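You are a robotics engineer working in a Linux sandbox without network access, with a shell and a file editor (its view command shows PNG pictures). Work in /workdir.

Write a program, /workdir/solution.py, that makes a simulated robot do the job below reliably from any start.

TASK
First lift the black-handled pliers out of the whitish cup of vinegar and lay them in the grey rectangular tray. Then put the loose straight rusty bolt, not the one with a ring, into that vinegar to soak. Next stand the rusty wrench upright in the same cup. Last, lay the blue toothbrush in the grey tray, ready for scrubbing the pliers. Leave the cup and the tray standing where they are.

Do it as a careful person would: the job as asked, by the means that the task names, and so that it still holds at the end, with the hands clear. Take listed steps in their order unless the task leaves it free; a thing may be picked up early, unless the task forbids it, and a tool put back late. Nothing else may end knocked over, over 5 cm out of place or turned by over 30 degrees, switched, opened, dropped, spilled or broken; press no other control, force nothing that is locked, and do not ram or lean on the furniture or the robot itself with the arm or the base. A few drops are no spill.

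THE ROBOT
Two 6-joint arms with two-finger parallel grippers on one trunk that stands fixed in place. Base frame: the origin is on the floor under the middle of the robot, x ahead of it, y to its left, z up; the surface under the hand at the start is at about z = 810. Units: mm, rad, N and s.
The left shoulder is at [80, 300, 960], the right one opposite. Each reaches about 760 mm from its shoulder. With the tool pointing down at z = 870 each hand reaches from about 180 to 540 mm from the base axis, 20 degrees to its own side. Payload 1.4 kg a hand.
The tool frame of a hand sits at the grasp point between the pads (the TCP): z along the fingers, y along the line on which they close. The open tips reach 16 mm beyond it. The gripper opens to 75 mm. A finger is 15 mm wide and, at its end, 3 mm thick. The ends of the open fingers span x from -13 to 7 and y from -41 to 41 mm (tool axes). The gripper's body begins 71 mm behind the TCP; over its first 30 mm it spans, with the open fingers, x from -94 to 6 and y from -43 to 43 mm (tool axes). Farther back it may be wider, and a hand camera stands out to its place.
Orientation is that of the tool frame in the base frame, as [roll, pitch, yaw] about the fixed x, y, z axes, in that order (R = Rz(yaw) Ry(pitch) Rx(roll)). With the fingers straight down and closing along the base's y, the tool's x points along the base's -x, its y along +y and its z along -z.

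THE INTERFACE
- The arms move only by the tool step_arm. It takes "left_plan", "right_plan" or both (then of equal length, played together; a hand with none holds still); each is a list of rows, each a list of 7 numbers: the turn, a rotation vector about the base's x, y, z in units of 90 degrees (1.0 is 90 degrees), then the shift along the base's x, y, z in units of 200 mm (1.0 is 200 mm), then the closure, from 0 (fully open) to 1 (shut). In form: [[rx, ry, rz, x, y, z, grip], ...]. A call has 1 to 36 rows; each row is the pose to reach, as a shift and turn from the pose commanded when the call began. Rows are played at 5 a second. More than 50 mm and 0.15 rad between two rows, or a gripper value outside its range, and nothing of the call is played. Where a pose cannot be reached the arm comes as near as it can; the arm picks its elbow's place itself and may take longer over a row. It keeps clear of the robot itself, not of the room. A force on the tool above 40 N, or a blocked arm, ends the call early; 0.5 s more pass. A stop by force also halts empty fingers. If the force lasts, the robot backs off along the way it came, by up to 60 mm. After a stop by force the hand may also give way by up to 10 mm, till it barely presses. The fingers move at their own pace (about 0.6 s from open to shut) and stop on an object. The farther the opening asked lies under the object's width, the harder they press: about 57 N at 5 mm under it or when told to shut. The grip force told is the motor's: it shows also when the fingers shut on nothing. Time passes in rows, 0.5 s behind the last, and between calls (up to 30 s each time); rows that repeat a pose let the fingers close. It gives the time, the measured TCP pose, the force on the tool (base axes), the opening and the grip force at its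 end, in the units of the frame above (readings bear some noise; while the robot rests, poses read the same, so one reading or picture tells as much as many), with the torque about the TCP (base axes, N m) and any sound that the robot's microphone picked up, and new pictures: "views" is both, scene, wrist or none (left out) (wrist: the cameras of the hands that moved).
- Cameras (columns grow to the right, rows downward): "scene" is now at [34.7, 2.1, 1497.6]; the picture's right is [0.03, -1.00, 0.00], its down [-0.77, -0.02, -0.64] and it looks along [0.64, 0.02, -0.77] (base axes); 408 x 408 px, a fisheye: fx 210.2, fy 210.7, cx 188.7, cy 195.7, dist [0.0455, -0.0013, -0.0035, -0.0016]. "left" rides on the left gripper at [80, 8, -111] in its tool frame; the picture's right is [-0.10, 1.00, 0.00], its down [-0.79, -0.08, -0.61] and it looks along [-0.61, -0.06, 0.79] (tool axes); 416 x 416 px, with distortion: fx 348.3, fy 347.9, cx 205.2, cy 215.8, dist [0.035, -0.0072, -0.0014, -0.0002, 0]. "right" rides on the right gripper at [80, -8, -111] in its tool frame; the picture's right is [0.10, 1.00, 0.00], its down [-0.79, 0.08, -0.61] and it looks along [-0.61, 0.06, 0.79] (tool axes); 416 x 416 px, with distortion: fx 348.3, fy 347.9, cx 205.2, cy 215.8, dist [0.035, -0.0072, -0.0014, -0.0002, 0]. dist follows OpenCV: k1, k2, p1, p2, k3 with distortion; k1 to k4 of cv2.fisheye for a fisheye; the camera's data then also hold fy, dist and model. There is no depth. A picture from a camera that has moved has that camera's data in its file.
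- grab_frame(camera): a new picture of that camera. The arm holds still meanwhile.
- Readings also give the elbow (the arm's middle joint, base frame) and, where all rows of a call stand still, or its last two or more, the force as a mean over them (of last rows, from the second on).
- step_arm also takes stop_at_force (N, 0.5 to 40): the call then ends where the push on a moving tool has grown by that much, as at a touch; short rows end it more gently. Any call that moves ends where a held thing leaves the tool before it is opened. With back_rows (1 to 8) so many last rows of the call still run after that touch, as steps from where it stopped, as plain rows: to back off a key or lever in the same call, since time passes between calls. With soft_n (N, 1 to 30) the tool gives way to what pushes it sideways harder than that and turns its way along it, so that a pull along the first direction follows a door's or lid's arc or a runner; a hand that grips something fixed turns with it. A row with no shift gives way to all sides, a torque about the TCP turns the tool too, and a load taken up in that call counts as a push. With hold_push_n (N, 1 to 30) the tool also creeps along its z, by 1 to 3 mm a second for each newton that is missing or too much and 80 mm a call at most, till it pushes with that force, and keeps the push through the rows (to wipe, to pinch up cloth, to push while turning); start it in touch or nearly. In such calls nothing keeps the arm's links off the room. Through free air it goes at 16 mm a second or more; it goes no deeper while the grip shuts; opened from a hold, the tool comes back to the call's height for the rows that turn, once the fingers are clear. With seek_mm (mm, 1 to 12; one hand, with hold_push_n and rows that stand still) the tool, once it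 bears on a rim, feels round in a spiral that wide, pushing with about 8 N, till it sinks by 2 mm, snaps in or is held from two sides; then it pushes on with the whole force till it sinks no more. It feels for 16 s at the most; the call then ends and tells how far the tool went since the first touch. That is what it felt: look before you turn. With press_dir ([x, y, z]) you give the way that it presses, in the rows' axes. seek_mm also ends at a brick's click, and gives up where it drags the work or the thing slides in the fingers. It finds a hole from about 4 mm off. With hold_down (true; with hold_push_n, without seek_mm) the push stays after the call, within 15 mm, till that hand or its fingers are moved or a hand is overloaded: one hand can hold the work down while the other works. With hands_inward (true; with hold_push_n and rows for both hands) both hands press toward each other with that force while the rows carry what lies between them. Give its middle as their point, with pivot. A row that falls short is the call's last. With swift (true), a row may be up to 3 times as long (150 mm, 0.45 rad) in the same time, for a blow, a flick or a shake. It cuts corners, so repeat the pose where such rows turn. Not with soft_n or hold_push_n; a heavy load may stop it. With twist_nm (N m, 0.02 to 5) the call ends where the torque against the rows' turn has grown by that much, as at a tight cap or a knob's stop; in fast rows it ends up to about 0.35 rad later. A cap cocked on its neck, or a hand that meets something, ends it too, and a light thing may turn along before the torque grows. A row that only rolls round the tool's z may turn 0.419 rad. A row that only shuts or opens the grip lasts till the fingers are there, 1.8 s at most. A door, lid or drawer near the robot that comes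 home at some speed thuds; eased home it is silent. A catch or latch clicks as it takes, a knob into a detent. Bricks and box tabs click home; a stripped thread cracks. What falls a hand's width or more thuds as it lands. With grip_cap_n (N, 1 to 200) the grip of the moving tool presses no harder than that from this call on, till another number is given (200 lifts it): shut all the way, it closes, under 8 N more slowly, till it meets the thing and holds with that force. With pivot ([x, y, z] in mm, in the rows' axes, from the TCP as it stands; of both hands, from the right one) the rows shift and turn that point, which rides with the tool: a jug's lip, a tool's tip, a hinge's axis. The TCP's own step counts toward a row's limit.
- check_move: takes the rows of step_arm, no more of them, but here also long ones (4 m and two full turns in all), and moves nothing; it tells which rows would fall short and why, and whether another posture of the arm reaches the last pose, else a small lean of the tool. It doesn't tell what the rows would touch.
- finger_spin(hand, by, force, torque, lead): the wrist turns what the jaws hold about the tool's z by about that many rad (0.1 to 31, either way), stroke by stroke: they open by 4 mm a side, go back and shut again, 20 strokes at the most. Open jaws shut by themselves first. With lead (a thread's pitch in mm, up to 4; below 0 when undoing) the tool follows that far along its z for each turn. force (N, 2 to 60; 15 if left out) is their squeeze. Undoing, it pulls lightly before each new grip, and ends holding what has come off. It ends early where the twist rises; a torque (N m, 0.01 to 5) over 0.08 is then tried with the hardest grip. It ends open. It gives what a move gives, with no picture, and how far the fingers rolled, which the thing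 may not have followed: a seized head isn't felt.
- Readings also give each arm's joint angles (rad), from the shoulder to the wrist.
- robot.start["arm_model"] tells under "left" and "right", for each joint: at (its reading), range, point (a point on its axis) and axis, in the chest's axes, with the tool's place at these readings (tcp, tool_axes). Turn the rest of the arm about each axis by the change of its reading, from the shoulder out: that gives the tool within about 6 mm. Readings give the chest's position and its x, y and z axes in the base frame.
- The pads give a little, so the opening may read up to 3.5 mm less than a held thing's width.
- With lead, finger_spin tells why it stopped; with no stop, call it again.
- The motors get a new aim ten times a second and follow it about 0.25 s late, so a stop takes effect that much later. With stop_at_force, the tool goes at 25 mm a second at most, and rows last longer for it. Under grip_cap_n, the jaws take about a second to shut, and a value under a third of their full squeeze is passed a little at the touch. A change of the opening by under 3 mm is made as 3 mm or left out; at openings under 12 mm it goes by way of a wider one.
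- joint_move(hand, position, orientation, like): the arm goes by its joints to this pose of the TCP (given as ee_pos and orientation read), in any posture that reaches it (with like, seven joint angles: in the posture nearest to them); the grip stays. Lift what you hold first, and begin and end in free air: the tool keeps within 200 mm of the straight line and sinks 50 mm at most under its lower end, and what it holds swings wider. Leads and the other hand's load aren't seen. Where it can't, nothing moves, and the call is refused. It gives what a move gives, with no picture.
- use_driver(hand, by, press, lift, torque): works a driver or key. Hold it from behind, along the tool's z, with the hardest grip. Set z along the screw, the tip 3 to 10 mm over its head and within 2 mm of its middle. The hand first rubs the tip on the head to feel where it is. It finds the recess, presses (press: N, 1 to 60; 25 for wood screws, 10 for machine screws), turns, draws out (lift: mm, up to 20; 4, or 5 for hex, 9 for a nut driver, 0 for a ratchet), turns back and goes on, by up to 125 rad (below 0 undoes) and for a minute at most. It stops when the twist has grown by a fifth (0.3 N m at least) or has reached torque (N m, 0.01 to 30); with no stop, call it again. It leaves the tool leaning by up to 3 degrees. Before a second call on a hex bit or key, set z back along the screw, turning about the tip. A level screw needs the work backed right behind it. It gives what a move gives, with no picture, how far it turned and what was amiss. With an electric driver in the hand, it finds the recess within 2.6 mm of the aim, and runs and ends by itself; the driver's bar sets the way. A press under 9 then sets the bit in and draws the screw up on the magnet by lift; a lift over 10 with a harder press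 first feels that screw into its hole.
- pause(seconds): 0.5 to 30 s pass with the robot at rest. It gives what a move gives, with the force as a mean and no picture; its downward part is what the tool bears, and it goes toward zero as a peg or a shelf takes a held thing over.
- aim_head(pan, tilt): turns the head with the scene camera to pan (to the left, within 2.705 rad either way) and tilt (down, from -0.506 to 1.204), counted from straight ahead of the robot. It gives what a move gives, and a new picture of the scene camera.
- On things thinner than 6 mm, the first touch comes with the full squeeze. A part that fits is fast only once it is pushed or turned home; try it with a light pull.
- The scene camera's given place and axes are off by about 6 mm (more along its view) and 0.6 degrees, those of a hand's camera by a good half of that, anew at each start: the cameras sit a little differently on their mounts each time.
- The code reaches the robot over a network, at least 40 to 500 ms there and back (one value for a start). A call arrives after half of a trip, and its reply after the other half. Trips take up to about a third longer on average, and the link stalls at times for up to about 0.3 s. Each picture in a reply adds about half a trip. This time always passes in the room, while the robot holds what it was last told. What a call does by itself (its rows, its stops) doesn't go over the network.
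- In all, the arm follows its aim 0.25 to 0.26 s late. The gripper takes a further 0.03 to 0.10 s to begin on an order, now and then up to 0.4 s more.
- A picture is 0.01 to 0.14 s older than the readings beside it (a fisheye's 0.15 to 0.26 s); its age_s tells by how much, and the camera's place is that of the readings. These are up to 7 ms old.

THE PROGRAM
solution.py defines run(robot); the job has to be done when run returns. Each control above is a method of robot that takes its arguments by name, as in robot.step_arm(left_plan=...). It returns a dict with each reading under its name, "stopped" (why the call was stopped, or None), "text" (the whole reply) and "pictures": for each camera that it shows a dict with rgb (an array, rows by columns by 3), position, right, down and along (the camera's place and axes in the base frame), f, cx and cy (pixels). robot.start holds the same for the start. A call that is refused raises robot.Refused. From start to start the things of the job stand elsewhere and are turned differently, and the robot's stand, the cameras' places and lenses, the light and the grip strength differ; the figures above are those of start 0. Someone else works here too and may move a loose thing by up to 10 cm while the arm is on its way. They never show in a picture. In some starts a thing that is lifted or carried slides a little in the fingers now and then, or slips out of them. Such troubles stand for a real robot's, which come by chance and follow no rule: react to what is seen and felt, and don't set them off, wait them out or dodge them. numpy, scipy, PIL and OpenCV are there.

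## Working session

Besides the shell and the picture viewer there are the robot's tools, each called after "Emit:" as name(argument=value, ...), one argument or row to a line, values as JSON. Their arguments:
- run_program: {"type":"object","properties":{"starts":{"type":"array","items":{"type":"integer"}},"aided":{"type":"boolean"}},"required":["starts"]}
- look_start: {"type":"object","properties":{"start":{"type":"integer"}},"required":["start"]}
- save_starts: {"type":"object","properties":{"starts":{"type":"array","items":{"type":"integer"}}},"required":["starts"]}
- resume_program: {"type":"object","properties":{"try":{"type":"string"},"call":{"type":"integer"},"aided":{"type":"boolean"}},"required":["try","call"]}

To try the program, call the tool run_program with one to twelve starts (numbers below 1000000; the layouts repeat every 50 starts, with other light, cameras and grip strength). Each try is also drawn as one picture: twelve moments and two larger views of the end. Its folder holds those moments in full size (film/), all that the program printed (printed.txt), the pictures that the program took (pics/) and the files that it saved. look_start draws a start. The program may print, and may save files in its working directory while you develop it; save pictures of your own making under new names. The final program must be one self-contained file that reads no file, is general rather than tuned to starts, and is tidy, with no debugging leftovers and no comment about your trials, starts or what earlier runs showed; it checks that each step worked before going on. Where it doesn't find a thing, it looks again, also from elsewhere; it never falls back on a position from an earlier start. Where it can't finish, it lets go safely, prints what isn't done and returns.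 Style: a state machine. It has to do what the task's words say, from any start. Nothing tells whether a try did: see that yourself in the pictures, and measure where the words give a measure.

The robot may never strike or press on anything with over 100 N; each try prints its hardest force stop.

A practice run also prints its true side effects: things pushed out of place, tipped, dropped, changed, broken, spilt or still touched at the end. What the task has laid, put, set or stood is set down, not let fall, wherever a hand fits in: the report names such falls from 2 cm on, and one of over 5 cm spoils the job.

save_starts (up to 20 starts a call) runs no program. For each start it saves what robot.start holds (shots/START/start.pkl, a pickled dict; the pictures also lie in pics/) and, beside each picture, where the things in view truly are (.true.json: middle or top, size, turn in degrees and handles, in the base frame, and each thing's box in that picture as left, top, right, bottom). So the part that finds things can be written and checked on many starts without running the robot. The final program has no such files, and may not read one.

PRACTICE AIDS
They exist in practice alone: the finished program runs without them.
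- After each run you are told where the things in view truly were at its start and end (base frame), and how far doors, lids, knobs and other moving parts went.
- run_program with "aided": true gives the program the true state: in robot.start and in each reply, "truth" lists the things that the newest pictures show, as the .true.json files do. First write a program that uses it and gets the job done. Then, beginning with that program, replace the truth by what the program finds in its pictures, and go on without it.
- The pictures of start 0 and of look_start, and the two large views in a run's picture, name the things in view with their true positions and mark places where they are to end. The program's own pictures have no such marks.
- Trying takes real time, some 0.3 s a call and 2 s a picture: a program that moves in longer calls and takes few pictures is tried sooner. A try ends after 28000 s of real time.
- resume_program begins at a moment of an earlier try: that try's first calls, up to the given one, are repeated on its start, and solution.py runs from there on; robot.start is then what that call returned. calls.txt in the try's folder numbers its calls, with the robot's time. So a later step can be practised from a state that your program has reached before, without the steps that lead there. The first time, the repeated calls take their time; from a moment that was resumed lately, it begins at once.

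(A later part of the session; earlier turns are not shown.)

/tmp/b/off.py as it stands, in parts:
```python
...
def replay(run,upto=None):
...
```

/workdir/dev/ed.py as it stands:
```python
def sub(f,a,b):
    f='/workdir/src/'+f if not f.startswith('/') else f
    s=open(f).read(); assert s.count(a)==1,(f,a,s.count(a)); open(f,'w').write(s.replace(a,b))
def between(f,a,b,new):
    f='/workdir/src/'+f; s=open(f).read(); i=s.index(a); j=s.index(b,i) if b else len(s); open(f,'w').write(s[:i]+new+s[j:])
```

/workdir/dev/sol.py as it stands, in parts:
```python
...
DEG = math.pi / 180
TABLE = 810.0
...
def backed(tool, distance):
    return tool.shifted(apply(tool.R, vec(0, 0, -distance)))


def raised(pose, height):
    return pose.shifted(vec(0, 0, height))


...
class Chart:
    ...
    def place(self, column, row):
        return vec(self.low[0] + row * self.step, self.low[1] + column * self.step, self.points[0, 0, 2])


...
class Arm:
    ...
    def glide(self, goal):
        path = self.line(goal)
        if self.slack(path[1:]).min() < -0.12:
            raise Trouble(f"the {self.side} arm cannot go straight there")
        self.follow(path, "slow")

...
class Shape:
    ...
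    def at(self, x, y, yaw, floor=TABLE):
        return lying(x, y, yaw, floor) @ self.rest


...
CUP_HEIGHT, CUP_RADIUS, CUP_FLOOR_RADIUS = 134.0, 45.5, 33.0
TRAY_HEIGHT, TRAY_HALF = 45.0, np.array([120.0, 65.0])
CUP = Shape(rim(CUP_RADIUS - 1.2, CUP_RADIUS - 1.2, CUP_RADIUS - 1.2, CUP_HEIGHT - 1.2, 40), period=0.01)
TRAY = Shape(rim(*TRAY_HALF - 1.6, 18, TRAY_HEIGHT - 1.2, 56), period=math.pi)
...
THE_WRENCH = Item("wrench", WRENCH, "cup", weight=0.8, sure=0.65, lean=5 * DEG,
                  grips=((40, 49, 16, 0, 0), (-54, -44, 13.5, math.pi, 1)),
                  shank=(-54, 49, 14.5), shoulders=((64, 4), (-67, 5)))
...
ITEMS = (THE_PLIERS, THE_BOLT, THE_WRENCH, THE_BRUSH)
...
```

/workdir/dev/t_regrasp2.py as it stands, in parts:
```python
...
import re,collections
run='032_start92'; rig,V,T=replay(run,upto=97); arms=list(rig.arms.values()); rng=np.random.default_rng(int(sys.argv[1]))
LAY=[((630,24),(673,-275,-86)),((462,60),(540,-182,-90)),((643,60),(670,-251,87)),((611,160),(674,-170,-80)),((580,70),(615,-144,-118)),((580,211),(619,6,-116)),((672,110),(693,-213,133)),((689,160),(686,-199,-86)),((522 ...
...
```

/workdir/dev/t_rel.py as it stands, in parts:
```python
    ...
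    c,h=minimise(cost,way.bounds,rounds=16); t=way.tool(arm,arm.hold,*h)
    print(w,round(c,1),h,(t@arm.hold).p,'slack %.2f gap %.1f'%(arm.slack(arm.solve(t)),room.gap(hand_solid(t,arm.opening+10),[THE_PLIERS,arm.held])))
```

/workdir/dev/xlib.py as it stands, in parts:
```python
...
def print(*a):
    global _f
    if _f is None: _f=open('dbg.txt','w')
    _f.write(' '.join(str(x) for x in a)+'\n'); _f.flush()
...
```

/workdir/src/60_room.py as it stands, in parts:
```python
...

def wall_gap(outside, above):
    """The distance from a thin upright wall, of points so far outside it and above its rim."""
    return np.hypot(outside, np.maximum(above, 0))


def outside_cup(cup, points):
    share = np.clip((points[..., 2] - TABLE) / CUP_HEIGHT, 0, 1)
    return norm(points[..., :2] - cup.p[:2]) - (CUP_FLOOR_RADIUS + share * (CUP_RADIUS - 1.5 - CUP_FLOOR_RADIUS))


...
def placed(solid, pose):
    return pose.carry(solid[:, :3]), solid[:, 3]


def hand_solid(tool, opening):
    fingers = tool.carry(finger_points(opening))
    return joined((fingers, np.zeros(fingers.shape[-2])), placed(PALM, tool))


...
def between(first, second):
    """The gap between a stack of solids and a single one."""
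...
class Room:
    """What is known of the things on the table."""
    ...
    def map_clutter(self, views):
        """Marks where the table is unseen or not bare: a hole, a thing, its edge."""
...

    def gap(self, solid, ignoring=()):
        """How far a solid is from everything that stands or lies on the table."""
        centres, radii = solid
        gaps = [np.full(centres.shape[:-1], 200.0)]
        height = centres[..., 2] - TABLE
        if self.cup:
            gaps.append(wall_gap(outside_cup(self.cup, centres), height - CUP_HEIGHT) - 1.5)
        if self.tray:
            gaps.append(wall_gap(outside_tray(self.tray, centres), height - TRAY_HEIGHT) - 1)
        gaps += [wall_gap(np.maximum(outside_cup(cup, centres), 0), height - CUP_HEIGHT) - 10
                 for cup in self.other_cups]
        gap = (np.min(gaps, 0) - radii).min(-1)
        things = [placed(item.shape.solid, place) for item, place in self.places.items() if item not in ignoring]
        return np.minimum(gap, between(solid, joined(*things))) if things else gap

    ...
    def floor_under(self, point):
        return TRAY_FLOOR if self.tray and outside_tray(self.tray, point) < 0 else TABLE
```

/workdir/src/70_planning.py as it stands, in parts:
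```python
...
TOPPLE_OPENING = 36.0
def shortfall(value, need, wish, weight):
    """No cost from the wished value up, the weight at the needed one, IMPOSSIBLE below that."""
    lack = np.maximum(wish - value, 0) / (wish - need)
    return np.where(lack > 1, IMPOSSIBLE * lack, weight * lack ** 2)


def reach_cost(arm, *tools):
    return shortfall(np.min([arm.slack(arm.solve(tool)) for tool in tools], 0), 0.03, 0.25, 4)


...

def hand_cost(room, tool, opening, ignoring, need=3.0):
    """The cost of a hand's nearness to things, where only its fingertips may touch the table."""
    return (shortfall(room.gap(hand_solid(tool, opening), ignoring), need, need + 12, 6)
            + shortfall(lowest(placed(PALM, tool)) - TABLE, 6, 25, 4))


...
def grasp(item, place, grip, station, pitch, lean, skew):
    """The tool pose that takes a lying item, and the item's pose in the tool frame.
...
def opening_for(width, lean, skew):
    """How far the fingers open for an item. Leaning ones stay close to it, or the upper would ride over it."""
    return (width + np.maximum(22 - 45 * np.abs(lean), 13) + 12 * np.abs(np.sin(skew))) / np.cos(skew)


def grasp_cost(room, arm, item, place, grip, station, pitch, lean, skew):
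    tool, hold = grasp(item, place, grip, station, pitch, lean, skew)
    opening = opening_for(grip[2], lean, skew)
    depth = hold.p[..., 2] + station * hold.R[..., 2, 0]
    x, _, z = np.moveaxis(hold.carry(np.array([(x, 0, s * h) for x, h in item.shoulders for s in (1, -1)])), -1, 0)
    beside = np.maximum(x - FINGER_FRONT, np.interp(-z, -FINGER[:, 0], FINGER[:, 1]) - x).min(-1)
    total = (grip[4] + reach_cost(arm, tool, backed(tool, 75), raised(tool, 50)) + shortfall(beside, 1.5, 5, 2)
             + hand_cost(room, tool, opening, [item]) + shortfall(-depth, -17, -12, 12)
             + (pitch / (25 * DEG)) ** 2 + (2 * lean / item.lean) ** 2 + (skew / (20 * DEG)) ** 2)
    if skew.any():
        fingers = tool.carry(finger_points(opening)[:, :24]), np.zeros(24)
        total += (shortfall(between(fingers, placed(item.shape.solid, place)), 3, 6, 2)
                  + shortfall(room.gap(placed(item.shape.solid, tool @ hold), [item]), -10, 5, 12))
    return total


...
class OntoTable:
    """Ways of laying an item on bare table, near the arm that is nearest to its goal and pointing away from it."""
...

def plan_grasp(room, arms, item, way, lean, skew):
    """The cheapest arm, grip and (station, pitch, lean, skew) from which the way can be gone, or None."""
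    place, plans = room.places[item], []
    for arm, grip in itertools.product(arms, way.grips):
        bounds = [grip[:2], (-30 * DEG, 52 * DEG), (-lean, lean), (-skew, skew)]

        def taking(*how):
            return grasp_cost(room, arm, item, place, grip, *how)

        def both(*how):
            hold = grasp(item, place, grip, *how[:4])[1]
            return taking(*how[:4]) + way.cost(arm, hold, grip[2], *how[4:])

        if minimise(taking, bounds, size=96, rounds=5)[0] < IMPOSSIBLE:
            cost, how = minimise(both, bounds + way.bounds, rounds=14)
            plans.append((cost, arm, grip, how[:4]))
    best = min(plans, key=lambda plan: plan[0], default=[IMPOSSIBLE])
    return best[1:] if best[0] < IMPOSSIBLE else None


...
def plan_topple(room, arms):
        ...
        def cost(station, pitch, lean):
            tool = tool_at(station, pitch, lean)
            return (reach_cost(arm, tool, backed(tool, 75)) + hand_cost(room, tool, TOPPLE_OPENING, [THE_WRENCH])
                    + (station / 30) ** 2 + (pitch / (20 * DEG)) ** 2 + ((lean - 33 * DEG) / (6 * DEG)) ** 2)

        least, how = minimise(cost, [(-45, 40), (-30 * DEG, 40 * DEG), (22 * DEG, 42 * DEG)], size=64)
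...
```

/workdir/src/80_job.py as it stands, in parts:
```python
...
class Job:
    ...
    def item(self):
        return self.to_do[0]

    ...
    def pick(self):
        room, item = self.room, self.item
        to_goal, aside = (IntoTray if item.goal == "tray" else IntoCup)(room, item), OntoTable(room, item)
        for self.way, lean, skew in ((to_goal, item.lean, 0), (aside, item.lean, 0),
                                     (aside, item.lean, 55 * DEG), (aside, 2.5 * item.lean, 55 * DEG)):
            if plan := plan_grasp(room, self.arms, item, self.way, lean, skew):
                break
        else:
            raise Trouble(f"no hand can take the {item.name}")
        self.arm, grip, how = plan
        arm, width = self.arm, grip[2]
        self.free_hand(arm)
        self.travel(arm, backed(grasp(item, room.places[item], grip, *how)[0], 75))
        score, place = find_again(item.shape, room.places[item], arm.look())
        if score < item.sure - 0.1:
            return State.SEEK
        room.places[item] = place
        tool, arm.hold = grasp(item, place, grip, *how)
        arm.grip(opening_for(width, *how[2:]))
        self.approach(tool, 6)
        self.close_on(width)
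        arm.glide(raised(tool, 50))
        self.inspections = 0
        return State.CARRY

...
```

View /tmp/s.png

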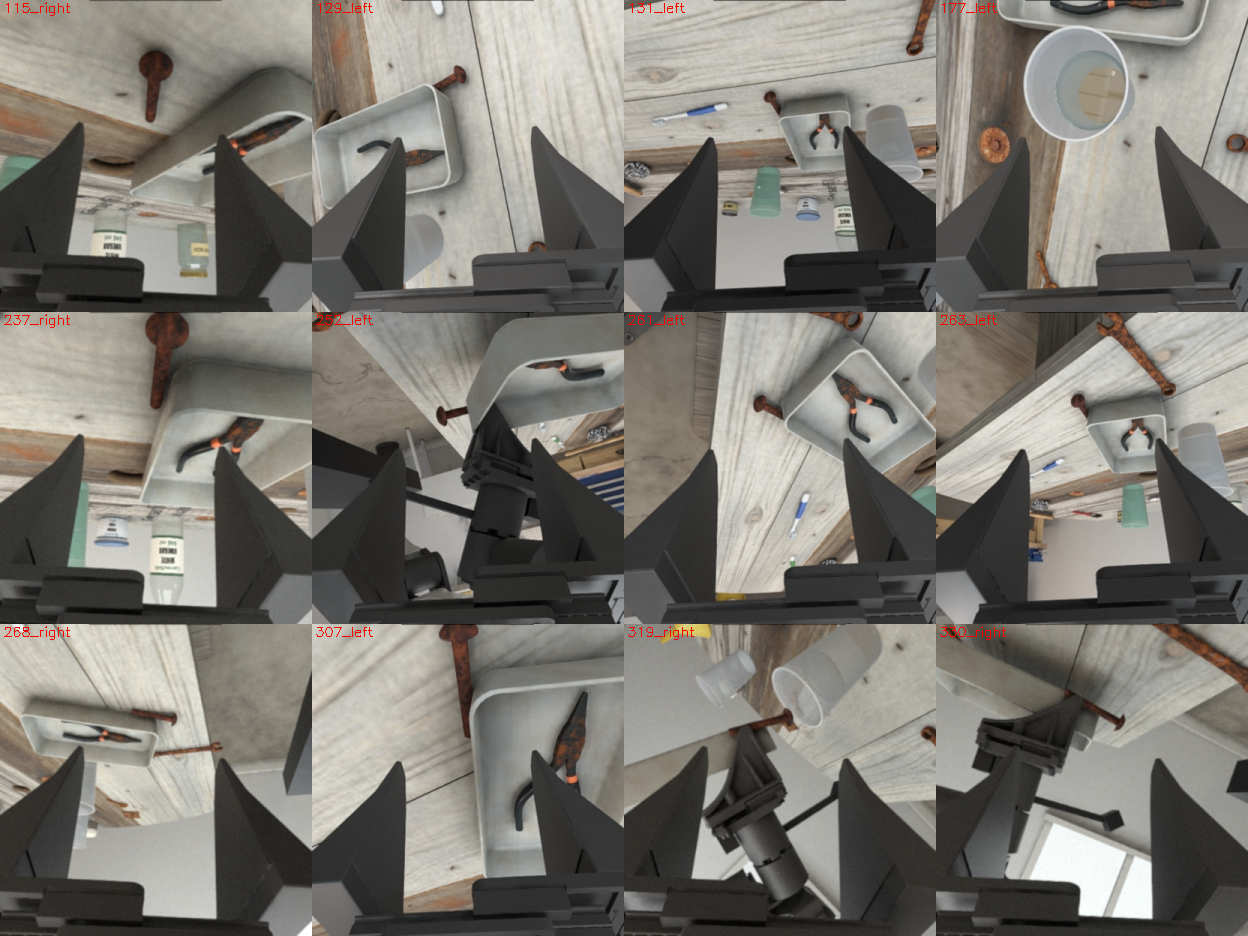

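```bash
cd /workdir/dev; python3 - <<'E'
from ed import *
sub('60_room.py','''def wall_gap(outside, above):
    """The distance from a thin upright wall, of points so far outside it and above its rim."""
    return np.hypot(outside, np.maximum(above, 0))
''','''def wall_gap(before, above):
    """The distance from an upright wall, of points so far before it and above its rim; below 0 behind it."""
    return np.hypot(np.maximum(before, 0), np.maximum(above, 0)) + np.minimum(np.maximum(before, above), 0)
''')
between('60_room.py','    def gap(self','        gap = (np.min(gaps, 0)','''    def gap(self, solid, ignoring=(), beside=None):
        """How far a solid is from everything that stands or lies on the table.

        If it is to stay beside a point, whatever lies behind a wall from there counts as solid.
        """
        centres, radii = solid
        gaps = [np.full(centres.shape[:-1], 200.0)]
        height = centres[..., 2] - TABLE
        for vessel, outside, rim, skin in ((self.cup, outside_cup, CUP_HEIGHT, 1.5),
                                           (self.tray, outside_tray, TRAY_HEIGHT, 1.0)):
            if vessel:
                out = outside(vessel, centres)
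                side = np.sign(out if beside is None else outside(vessel, beside))
                gaps.append(wall_gap(side * out, height - rim) - skin)
        gaps += [wall_gap(outside_cup(cup, centres), height - CUP_HEIGHT) - 10 for cup in self.other_cups]
''')
sub('70_planning.py','''def hand_cost(room, tool, opening, ignoring, need=3.0):''','''def hand_cost(room, tool, opening, ignoring, need=3.0, beside=None):''')
sub('70_planning.py','''room.gap(hand_solid(tool, opening), ignoring), need''','''room.gap(hand_solid(tool, opening), ignoring, beside), need''')
sub('70_planning.py','''def grasp_cost(room, arm, item, place, grip, station, pitch, lean, skew):
''','''def grasp_cost(room, arm, item, place, grip, need, station, pitch, lean, skew):
    """The cost of a grasp. If the gap needed is below 0, a finger may brush a wall on its way down."""
''')
sub('70_planning.py','''hand_cost(room, tool, opening, [item]) + shortfall(-depth''','''hand_cost(room, tool, opening, [item], need, place.p) + shortfall(-depth''')
sub('70_planning.py','''    if skew.any():
''','''    if need < 0:
        total += shortfall(room.gap(hand_solid(backed(tool, 40), opening), [item], place.p), 5, 12, 10)
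    if skew.any():
''')
sub('70_planning.py','def plan_grasp(room, arms, item, way, lean, skew):','def plan_grasp(room, arms, item, way, lean, skew=0.0, need=3.0):')
sub('70_planning.py','grasp_cost(room, arm, item, place, grip, *how)','grasp_cost(room, arm, item, place, grip, need, *how)')
sub('70_planning.py','''            return (reach_cost(arm, tool, backed(tool, 75)) + hand_cost(room, tool, TOPPLE_OPENING, [THE_WRENCH])
''','''            return (reach_cost(arm, tool, backed(tool, 75))
                    + hand_cost(room, tool, TOPPLE_OPENING, [THE_WRENCH], beside=place.p)
''')
sub('80_job.py','''        for self.way, lean, skew in ((to_goal, item.lean, 0), (aside, item.lean, 0),
                                     (aside, item.lean, 55 * DEG), (aside, 2.5 * item.lean, 55 * DEG)):
            if plan := plan_grasp(room, self.arms, item, self.way, lean, skew):
''','''        lean, skew = item.lean, 55 * DEG
        for self.way, *limits in ((to_goal, lean), (aside, lean), (aside, lean, skew), (aside, 2.5 * lean, skew),
                                  (aside, max(2.5 * lean, 20 * DEG), skew, -8)):    # ever more daring
            if plan := plan_grasp(room, self.arms, item, self.way, *limits):
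''')
sub('80_job.py','''        arm.glide(raised(tool, 50))
        self.inspections = 0''','''        arm.glide(raised(backed(tool, 25 * (abs(how[2]) > lean)), 50))    # leaning fingers are under a rim
        self.inspections = 0''')
E
sed -i 's/lambda r,room,arms,item,way,lean,skew:dbg(.   grasp./lambda r,room,arms,item,way,*lim:dbg("   grasp",len(lim)/' harness.py; grep -n "plan_grasp" harness.py | cut -c1-140; sed -n '/def gap/,/def in_cup/p' ../src/60_room.py | tail -8; awk 'length>120{print FILENAME": "FNR}' ../src/*.py; ./build.sh
cat > t_wall.py <<'E'
from off import *
import collections
run='032_start92'; rig,V,T=replay(run,upto=97); arms=list(rig.arms.values()); rng=np.random.default_rng(int(sys.argv[1]))
LAY=[((630,207),(660,76,1)),((630,24),(673,-275,-86)),((462,60),(540,-182,-90)),((611,160),(674,-170,-80)),((580,70),(615,-144,-118)),((580,211),(619,6,-116)),((522,60),(541,-168,42)),((665,110),(642,-77,173)),((484,110),(505,-205,-97))]
room=Room(); room.map_clutter(V[:16]); t0=time.time(); N=collections.Counter()
while time.time()-t0<400:
    cup,tray=LAY[rng.integers(len(LAY))]; room.cup=CUP.at(*cup,0); room.tray=TRAY.at(tray[0],tray[1],tray[2]*DEG); item=ITEMS[rng.choice([1,1,1,2,3,0])]; room.places={}
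    yaw=rng.uniform(-3.14,3.14) if rng.random()<.4 else room.tray.yaw+math.pi/2*rng.integers(4)+rng.normal(0,.08)
    p=item.shape.at(rng.uniform(320,640),rng.uniform(-450,400),yaw); g=room.gap(placed(item.shape.solid,p))
    if not -.5<g<2 or room.floor_under(p.p)>TABLE or outside_cup(room.cup,p.p)<0: continue
    room.places[item]=p; l=item.lean; s=55*DEG; way=OntoTable(room,item)
    for n,lim in enumerate(((l,),(l,s),(2.5*l,s),(max(2.5*l,20*DEG),s,-8))):
        if q:=plan_grasp(room,arms,item,way,*lim): break
    N[item.name[:4],n if q else -1]+=1
    if q and n==3 and N[item.name[:4],3]<4:
        t=grasp(item,p,q[1],*q[2])[0]; print(item.name,q[2]/[1,DEG,DEG,DEG],'gap %.1f'%room.gap(hand_solid(t,opening_for(q[1][2],*q[2][2:])),[item],p.p))
    if not q and N[item.name[:4],-1]<4: print('none',item.name,p.p[:2],round(p.yaw/DEG),cup,tray)
print(sorted(N.items()))
E
OMP_NUM_THREADS=1 python3 t_wall.py 1 > /tmp/o1 & OMP_NUM_THREADS=1 python3 t_wall.py 2 > /tmp/o2; wait; cat /tmp/o1; tail -1 /tmp/o2
```

```text
62:_w('plan_grasp',lambda r,room,arms,item,way,*lim:dbg("   grasp",len(lim),type(way).__name__,r and (r[0].side,way.grips.index(r[1]),r[2]/[
                side = np.sign(out if beside is None else outside(vessel, beside))
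                gaps.append(wall_gap(side * out, height - rim) - skin)
        gaps += [wall_gap(outside_cup(cup, centres), height - CUP_HEIGHT) - 10 for cup in self.other_cups]
        gap = (np.min(gaps, 0) - radii).min(-1)
        things = [placed(item.shape.solid, place) for item, place in self.places.items() if item not in ignoring]
        return np.minimum(gap, between(solid, joined(*things))) if things else gap

    def in_cup(self, place):
none toothbrush [ 574.7 -195.5] -94 (484, 110) (505, -205, -97)
none pliers [600.5 141.7] -3 (580, 211) (619, 6, -116)
none wrench [ 616.6 -206.2] -102 (462, 60) (540, -182, -90)
bolt [  4.6  37.  -16.6   5.4] gap -1.9
none pliers [583.2  82. ] -60 (522, 60) (541, -168, 42)
none pliers [ 536.6 -146.4] -29 (580, 70) (615, -144, -118)
bolt [-12.4   8.8 -23.4  -0.7] gap -3.8
none wrench [638.3 144.9] 63 (580, 211) (619, 6, -116)
pliers [ 34.   39.6   4.3 -14.8] gap -2.8
none toothbrush [ 610.7 -220.8] -95 (462, 60) (540, -182, -90)
bolt [ 26.5  43.  -18.5 -31.1] gap -3.9
wrench [ 45.  -15.6 -14.1 -41.1] gap -4.1
none bolt [ 610.1 -130.5] 94 (462, 60) (540, -182, -90)
wrench [-44.7 -28.1  -0.6  55. ] gap -3.8
pliers [19.1 24.2 13.9 55. ] gap -2.4
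none bolt [ 569.1 -245.2] 90 (484, 110) (505, -205, -97)
none bolt [ 576.1 -206.1] -104 (484, 110) (505, -205, -97)
pliers [33.3  0.2 28.1 55. ] gap -7.0
wrench [ 38.6 -30.   12.3 -27.5] gap -0.5
[(('bolt', -1), 11), (('bolt', 0), 133), (('bolt', 1), 36), (('bolt', 2), 8), (('bolt', 3), 26), (('plie', -1), 15), (('plie', 0), 72), (('plie', 1), 15), (('plie', 2), 5), (('plie', 3), 9), (('toot', -1), 2), (('toot', 0), 89), (('toot', 1), 16), (('toot', 2), 4), (('wren', -1), 2), (('wren', 0), 92), (('wren', 1), 14), (('wren', 2), 3), (('wren', 3), 5)]
[(('bolt', -1), 5), (('bolt', 0), 145), (('bolt', 1), 34), (('bolt', 2), 10), (('bolt', 3), 27), (('plie', -1), 18), (('plie', 0), 71), (('plie', 1), 6), (('plie', 2), 4), (('plie', 3), 6), (('toot', -1), 3), (('toot', 0), 105), (('toot', 1), 9), (('toot', 2), 4), (('toot', 3), 4), (('wren', -1), 1), (('wren', 0), 81), (('wren', 1), 31), (('wren', 2), 1), (('wren', 3), 5)]
```

```bash
cd /workdir; ls; ls dev src runs | head -150; cat dev/build.sh; cat dev/inject3.py; wc -l src/*.py
```

```text
__pycache__
dev
pics
runs
shots
solution.py
src
start0
dev:
__pycache__
_a.py
a1.py
ba.py
ba2.py
ba3.py
bo.py
build.sh
calx.py
cam.py
ed.py
final_v1.py
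final_v2.py
fits.py
fr.py
harness.py
inject.py
inject2.py
inject3.py
kin0.py
off.py
rect.py
rep.py
sheet_fit.py
show.py
sol.py
sol_old.py
t_again.py
t_blk.py
t_blk2.py
t_dip.py
t_edge.py
t_gap.py
t_held.py
t_incup.py
t_lean.py
t_moved.py
t_moved2.py
t_moved3.py
t_moves.py
t_pickgeo.py
t_plan.py
t_regrasp.py
t_regrasp2.py
t_rel.py
t_short.py
t_survey.py
t_vessel.py
t_vessel2.py
t_wall.py
t_wr.py
tr.py
tri.py
verify.py
wr.py
x_neg.py
x_sweep.py
xlib.py

runs:
003_start9
004_start0
005_start0
005_start100
005_start50
006_start0
007_start0
008_start0
009_start0
010_start1
010_start2
011_start1
011_start13
011_start17
011_start20
011_start23
011_start27
011_start3
011_start31
011_start33
011_start4
011_start5
011_start9
012_start0
013_start0
013_start1
014_start13
014_start17
014_start2
014_start3
014_start4
014_start5
014_start8
014_start9
015_start17
015_start2
015_start3
015_start4
015_start8
015_start9
016_start10
016_start17
016_start3
016_start4
016_start6
016_start7
017_start1
017_start11
017_start12
017_start14
017_start15
017_start16
018_start16
019_start1
019_start16
019_start18
019_start19
019_start20
019_start21
020_start22
020_start23
020_start24
020_start25
020_start26
020_start27
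021_start28
021_start29
021_start30
021_start31
021_start32
021_start33
022_start28
022_start34
022_start50
022_start52
022_start55
022_start58
023_start22
023_start23
023_start24
023_start25
023_start26
023_start27
024_start26
024_start27
024_start29
025_start59
025_start63
025_start76
#!/bin/bash
# build.sh [extra files...]: src parts + extras + harness
cd /workdir
if [ "$1" = final ]; then cat src/*.py > solution.py; exit; fi
cat src/*.py > dev/sol.py
cat src/*.py "$@" dev/harness.py > solution.py
python3 -m py_compile solution.py

# ---- dev: resume with the wrench as the next item
_init=Job.__init__
def _init2(self,robot):
    r=robot.start
    for s in SIDES:
        r=robot.joint_move(hand=s,position=r[f"{s}_ee_pos"],orientation=r[f"{s}_orientation"],like=r[f"{s}_joint angles"])
    r=robot.step_arm(left_plan=[[0]*7]*5,right_plan=[[0]*7]*5,views='wrist')
    r['pictures']={s:robot.grab_frame(camera=s)['pictures'][s] for s in SIDES}
    robot.start=r; robot.log[0]=('start',r,{},None)
    _init(self,robot)
    self.to_do=[THE_WRENCH,THE_BRUSH]; self.picks=1
    self.room.cup=CUP.at(*CUPXY,0)
Job.__init__=_init2
CUPXY=(455,60)
    8 src/00_about.py
  200 src/10_geometry.py
   75 src/20_camera.py
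   57 src/25_hand.py
  218 src/30_arm.py
  112 src/40_calibration.py
  134 src/50_shapes.py
  196 src/55_vision.py
  104 src/60_room.py
  395 src/70_planning.py
  461 src/80_job.py
 1960 total
```

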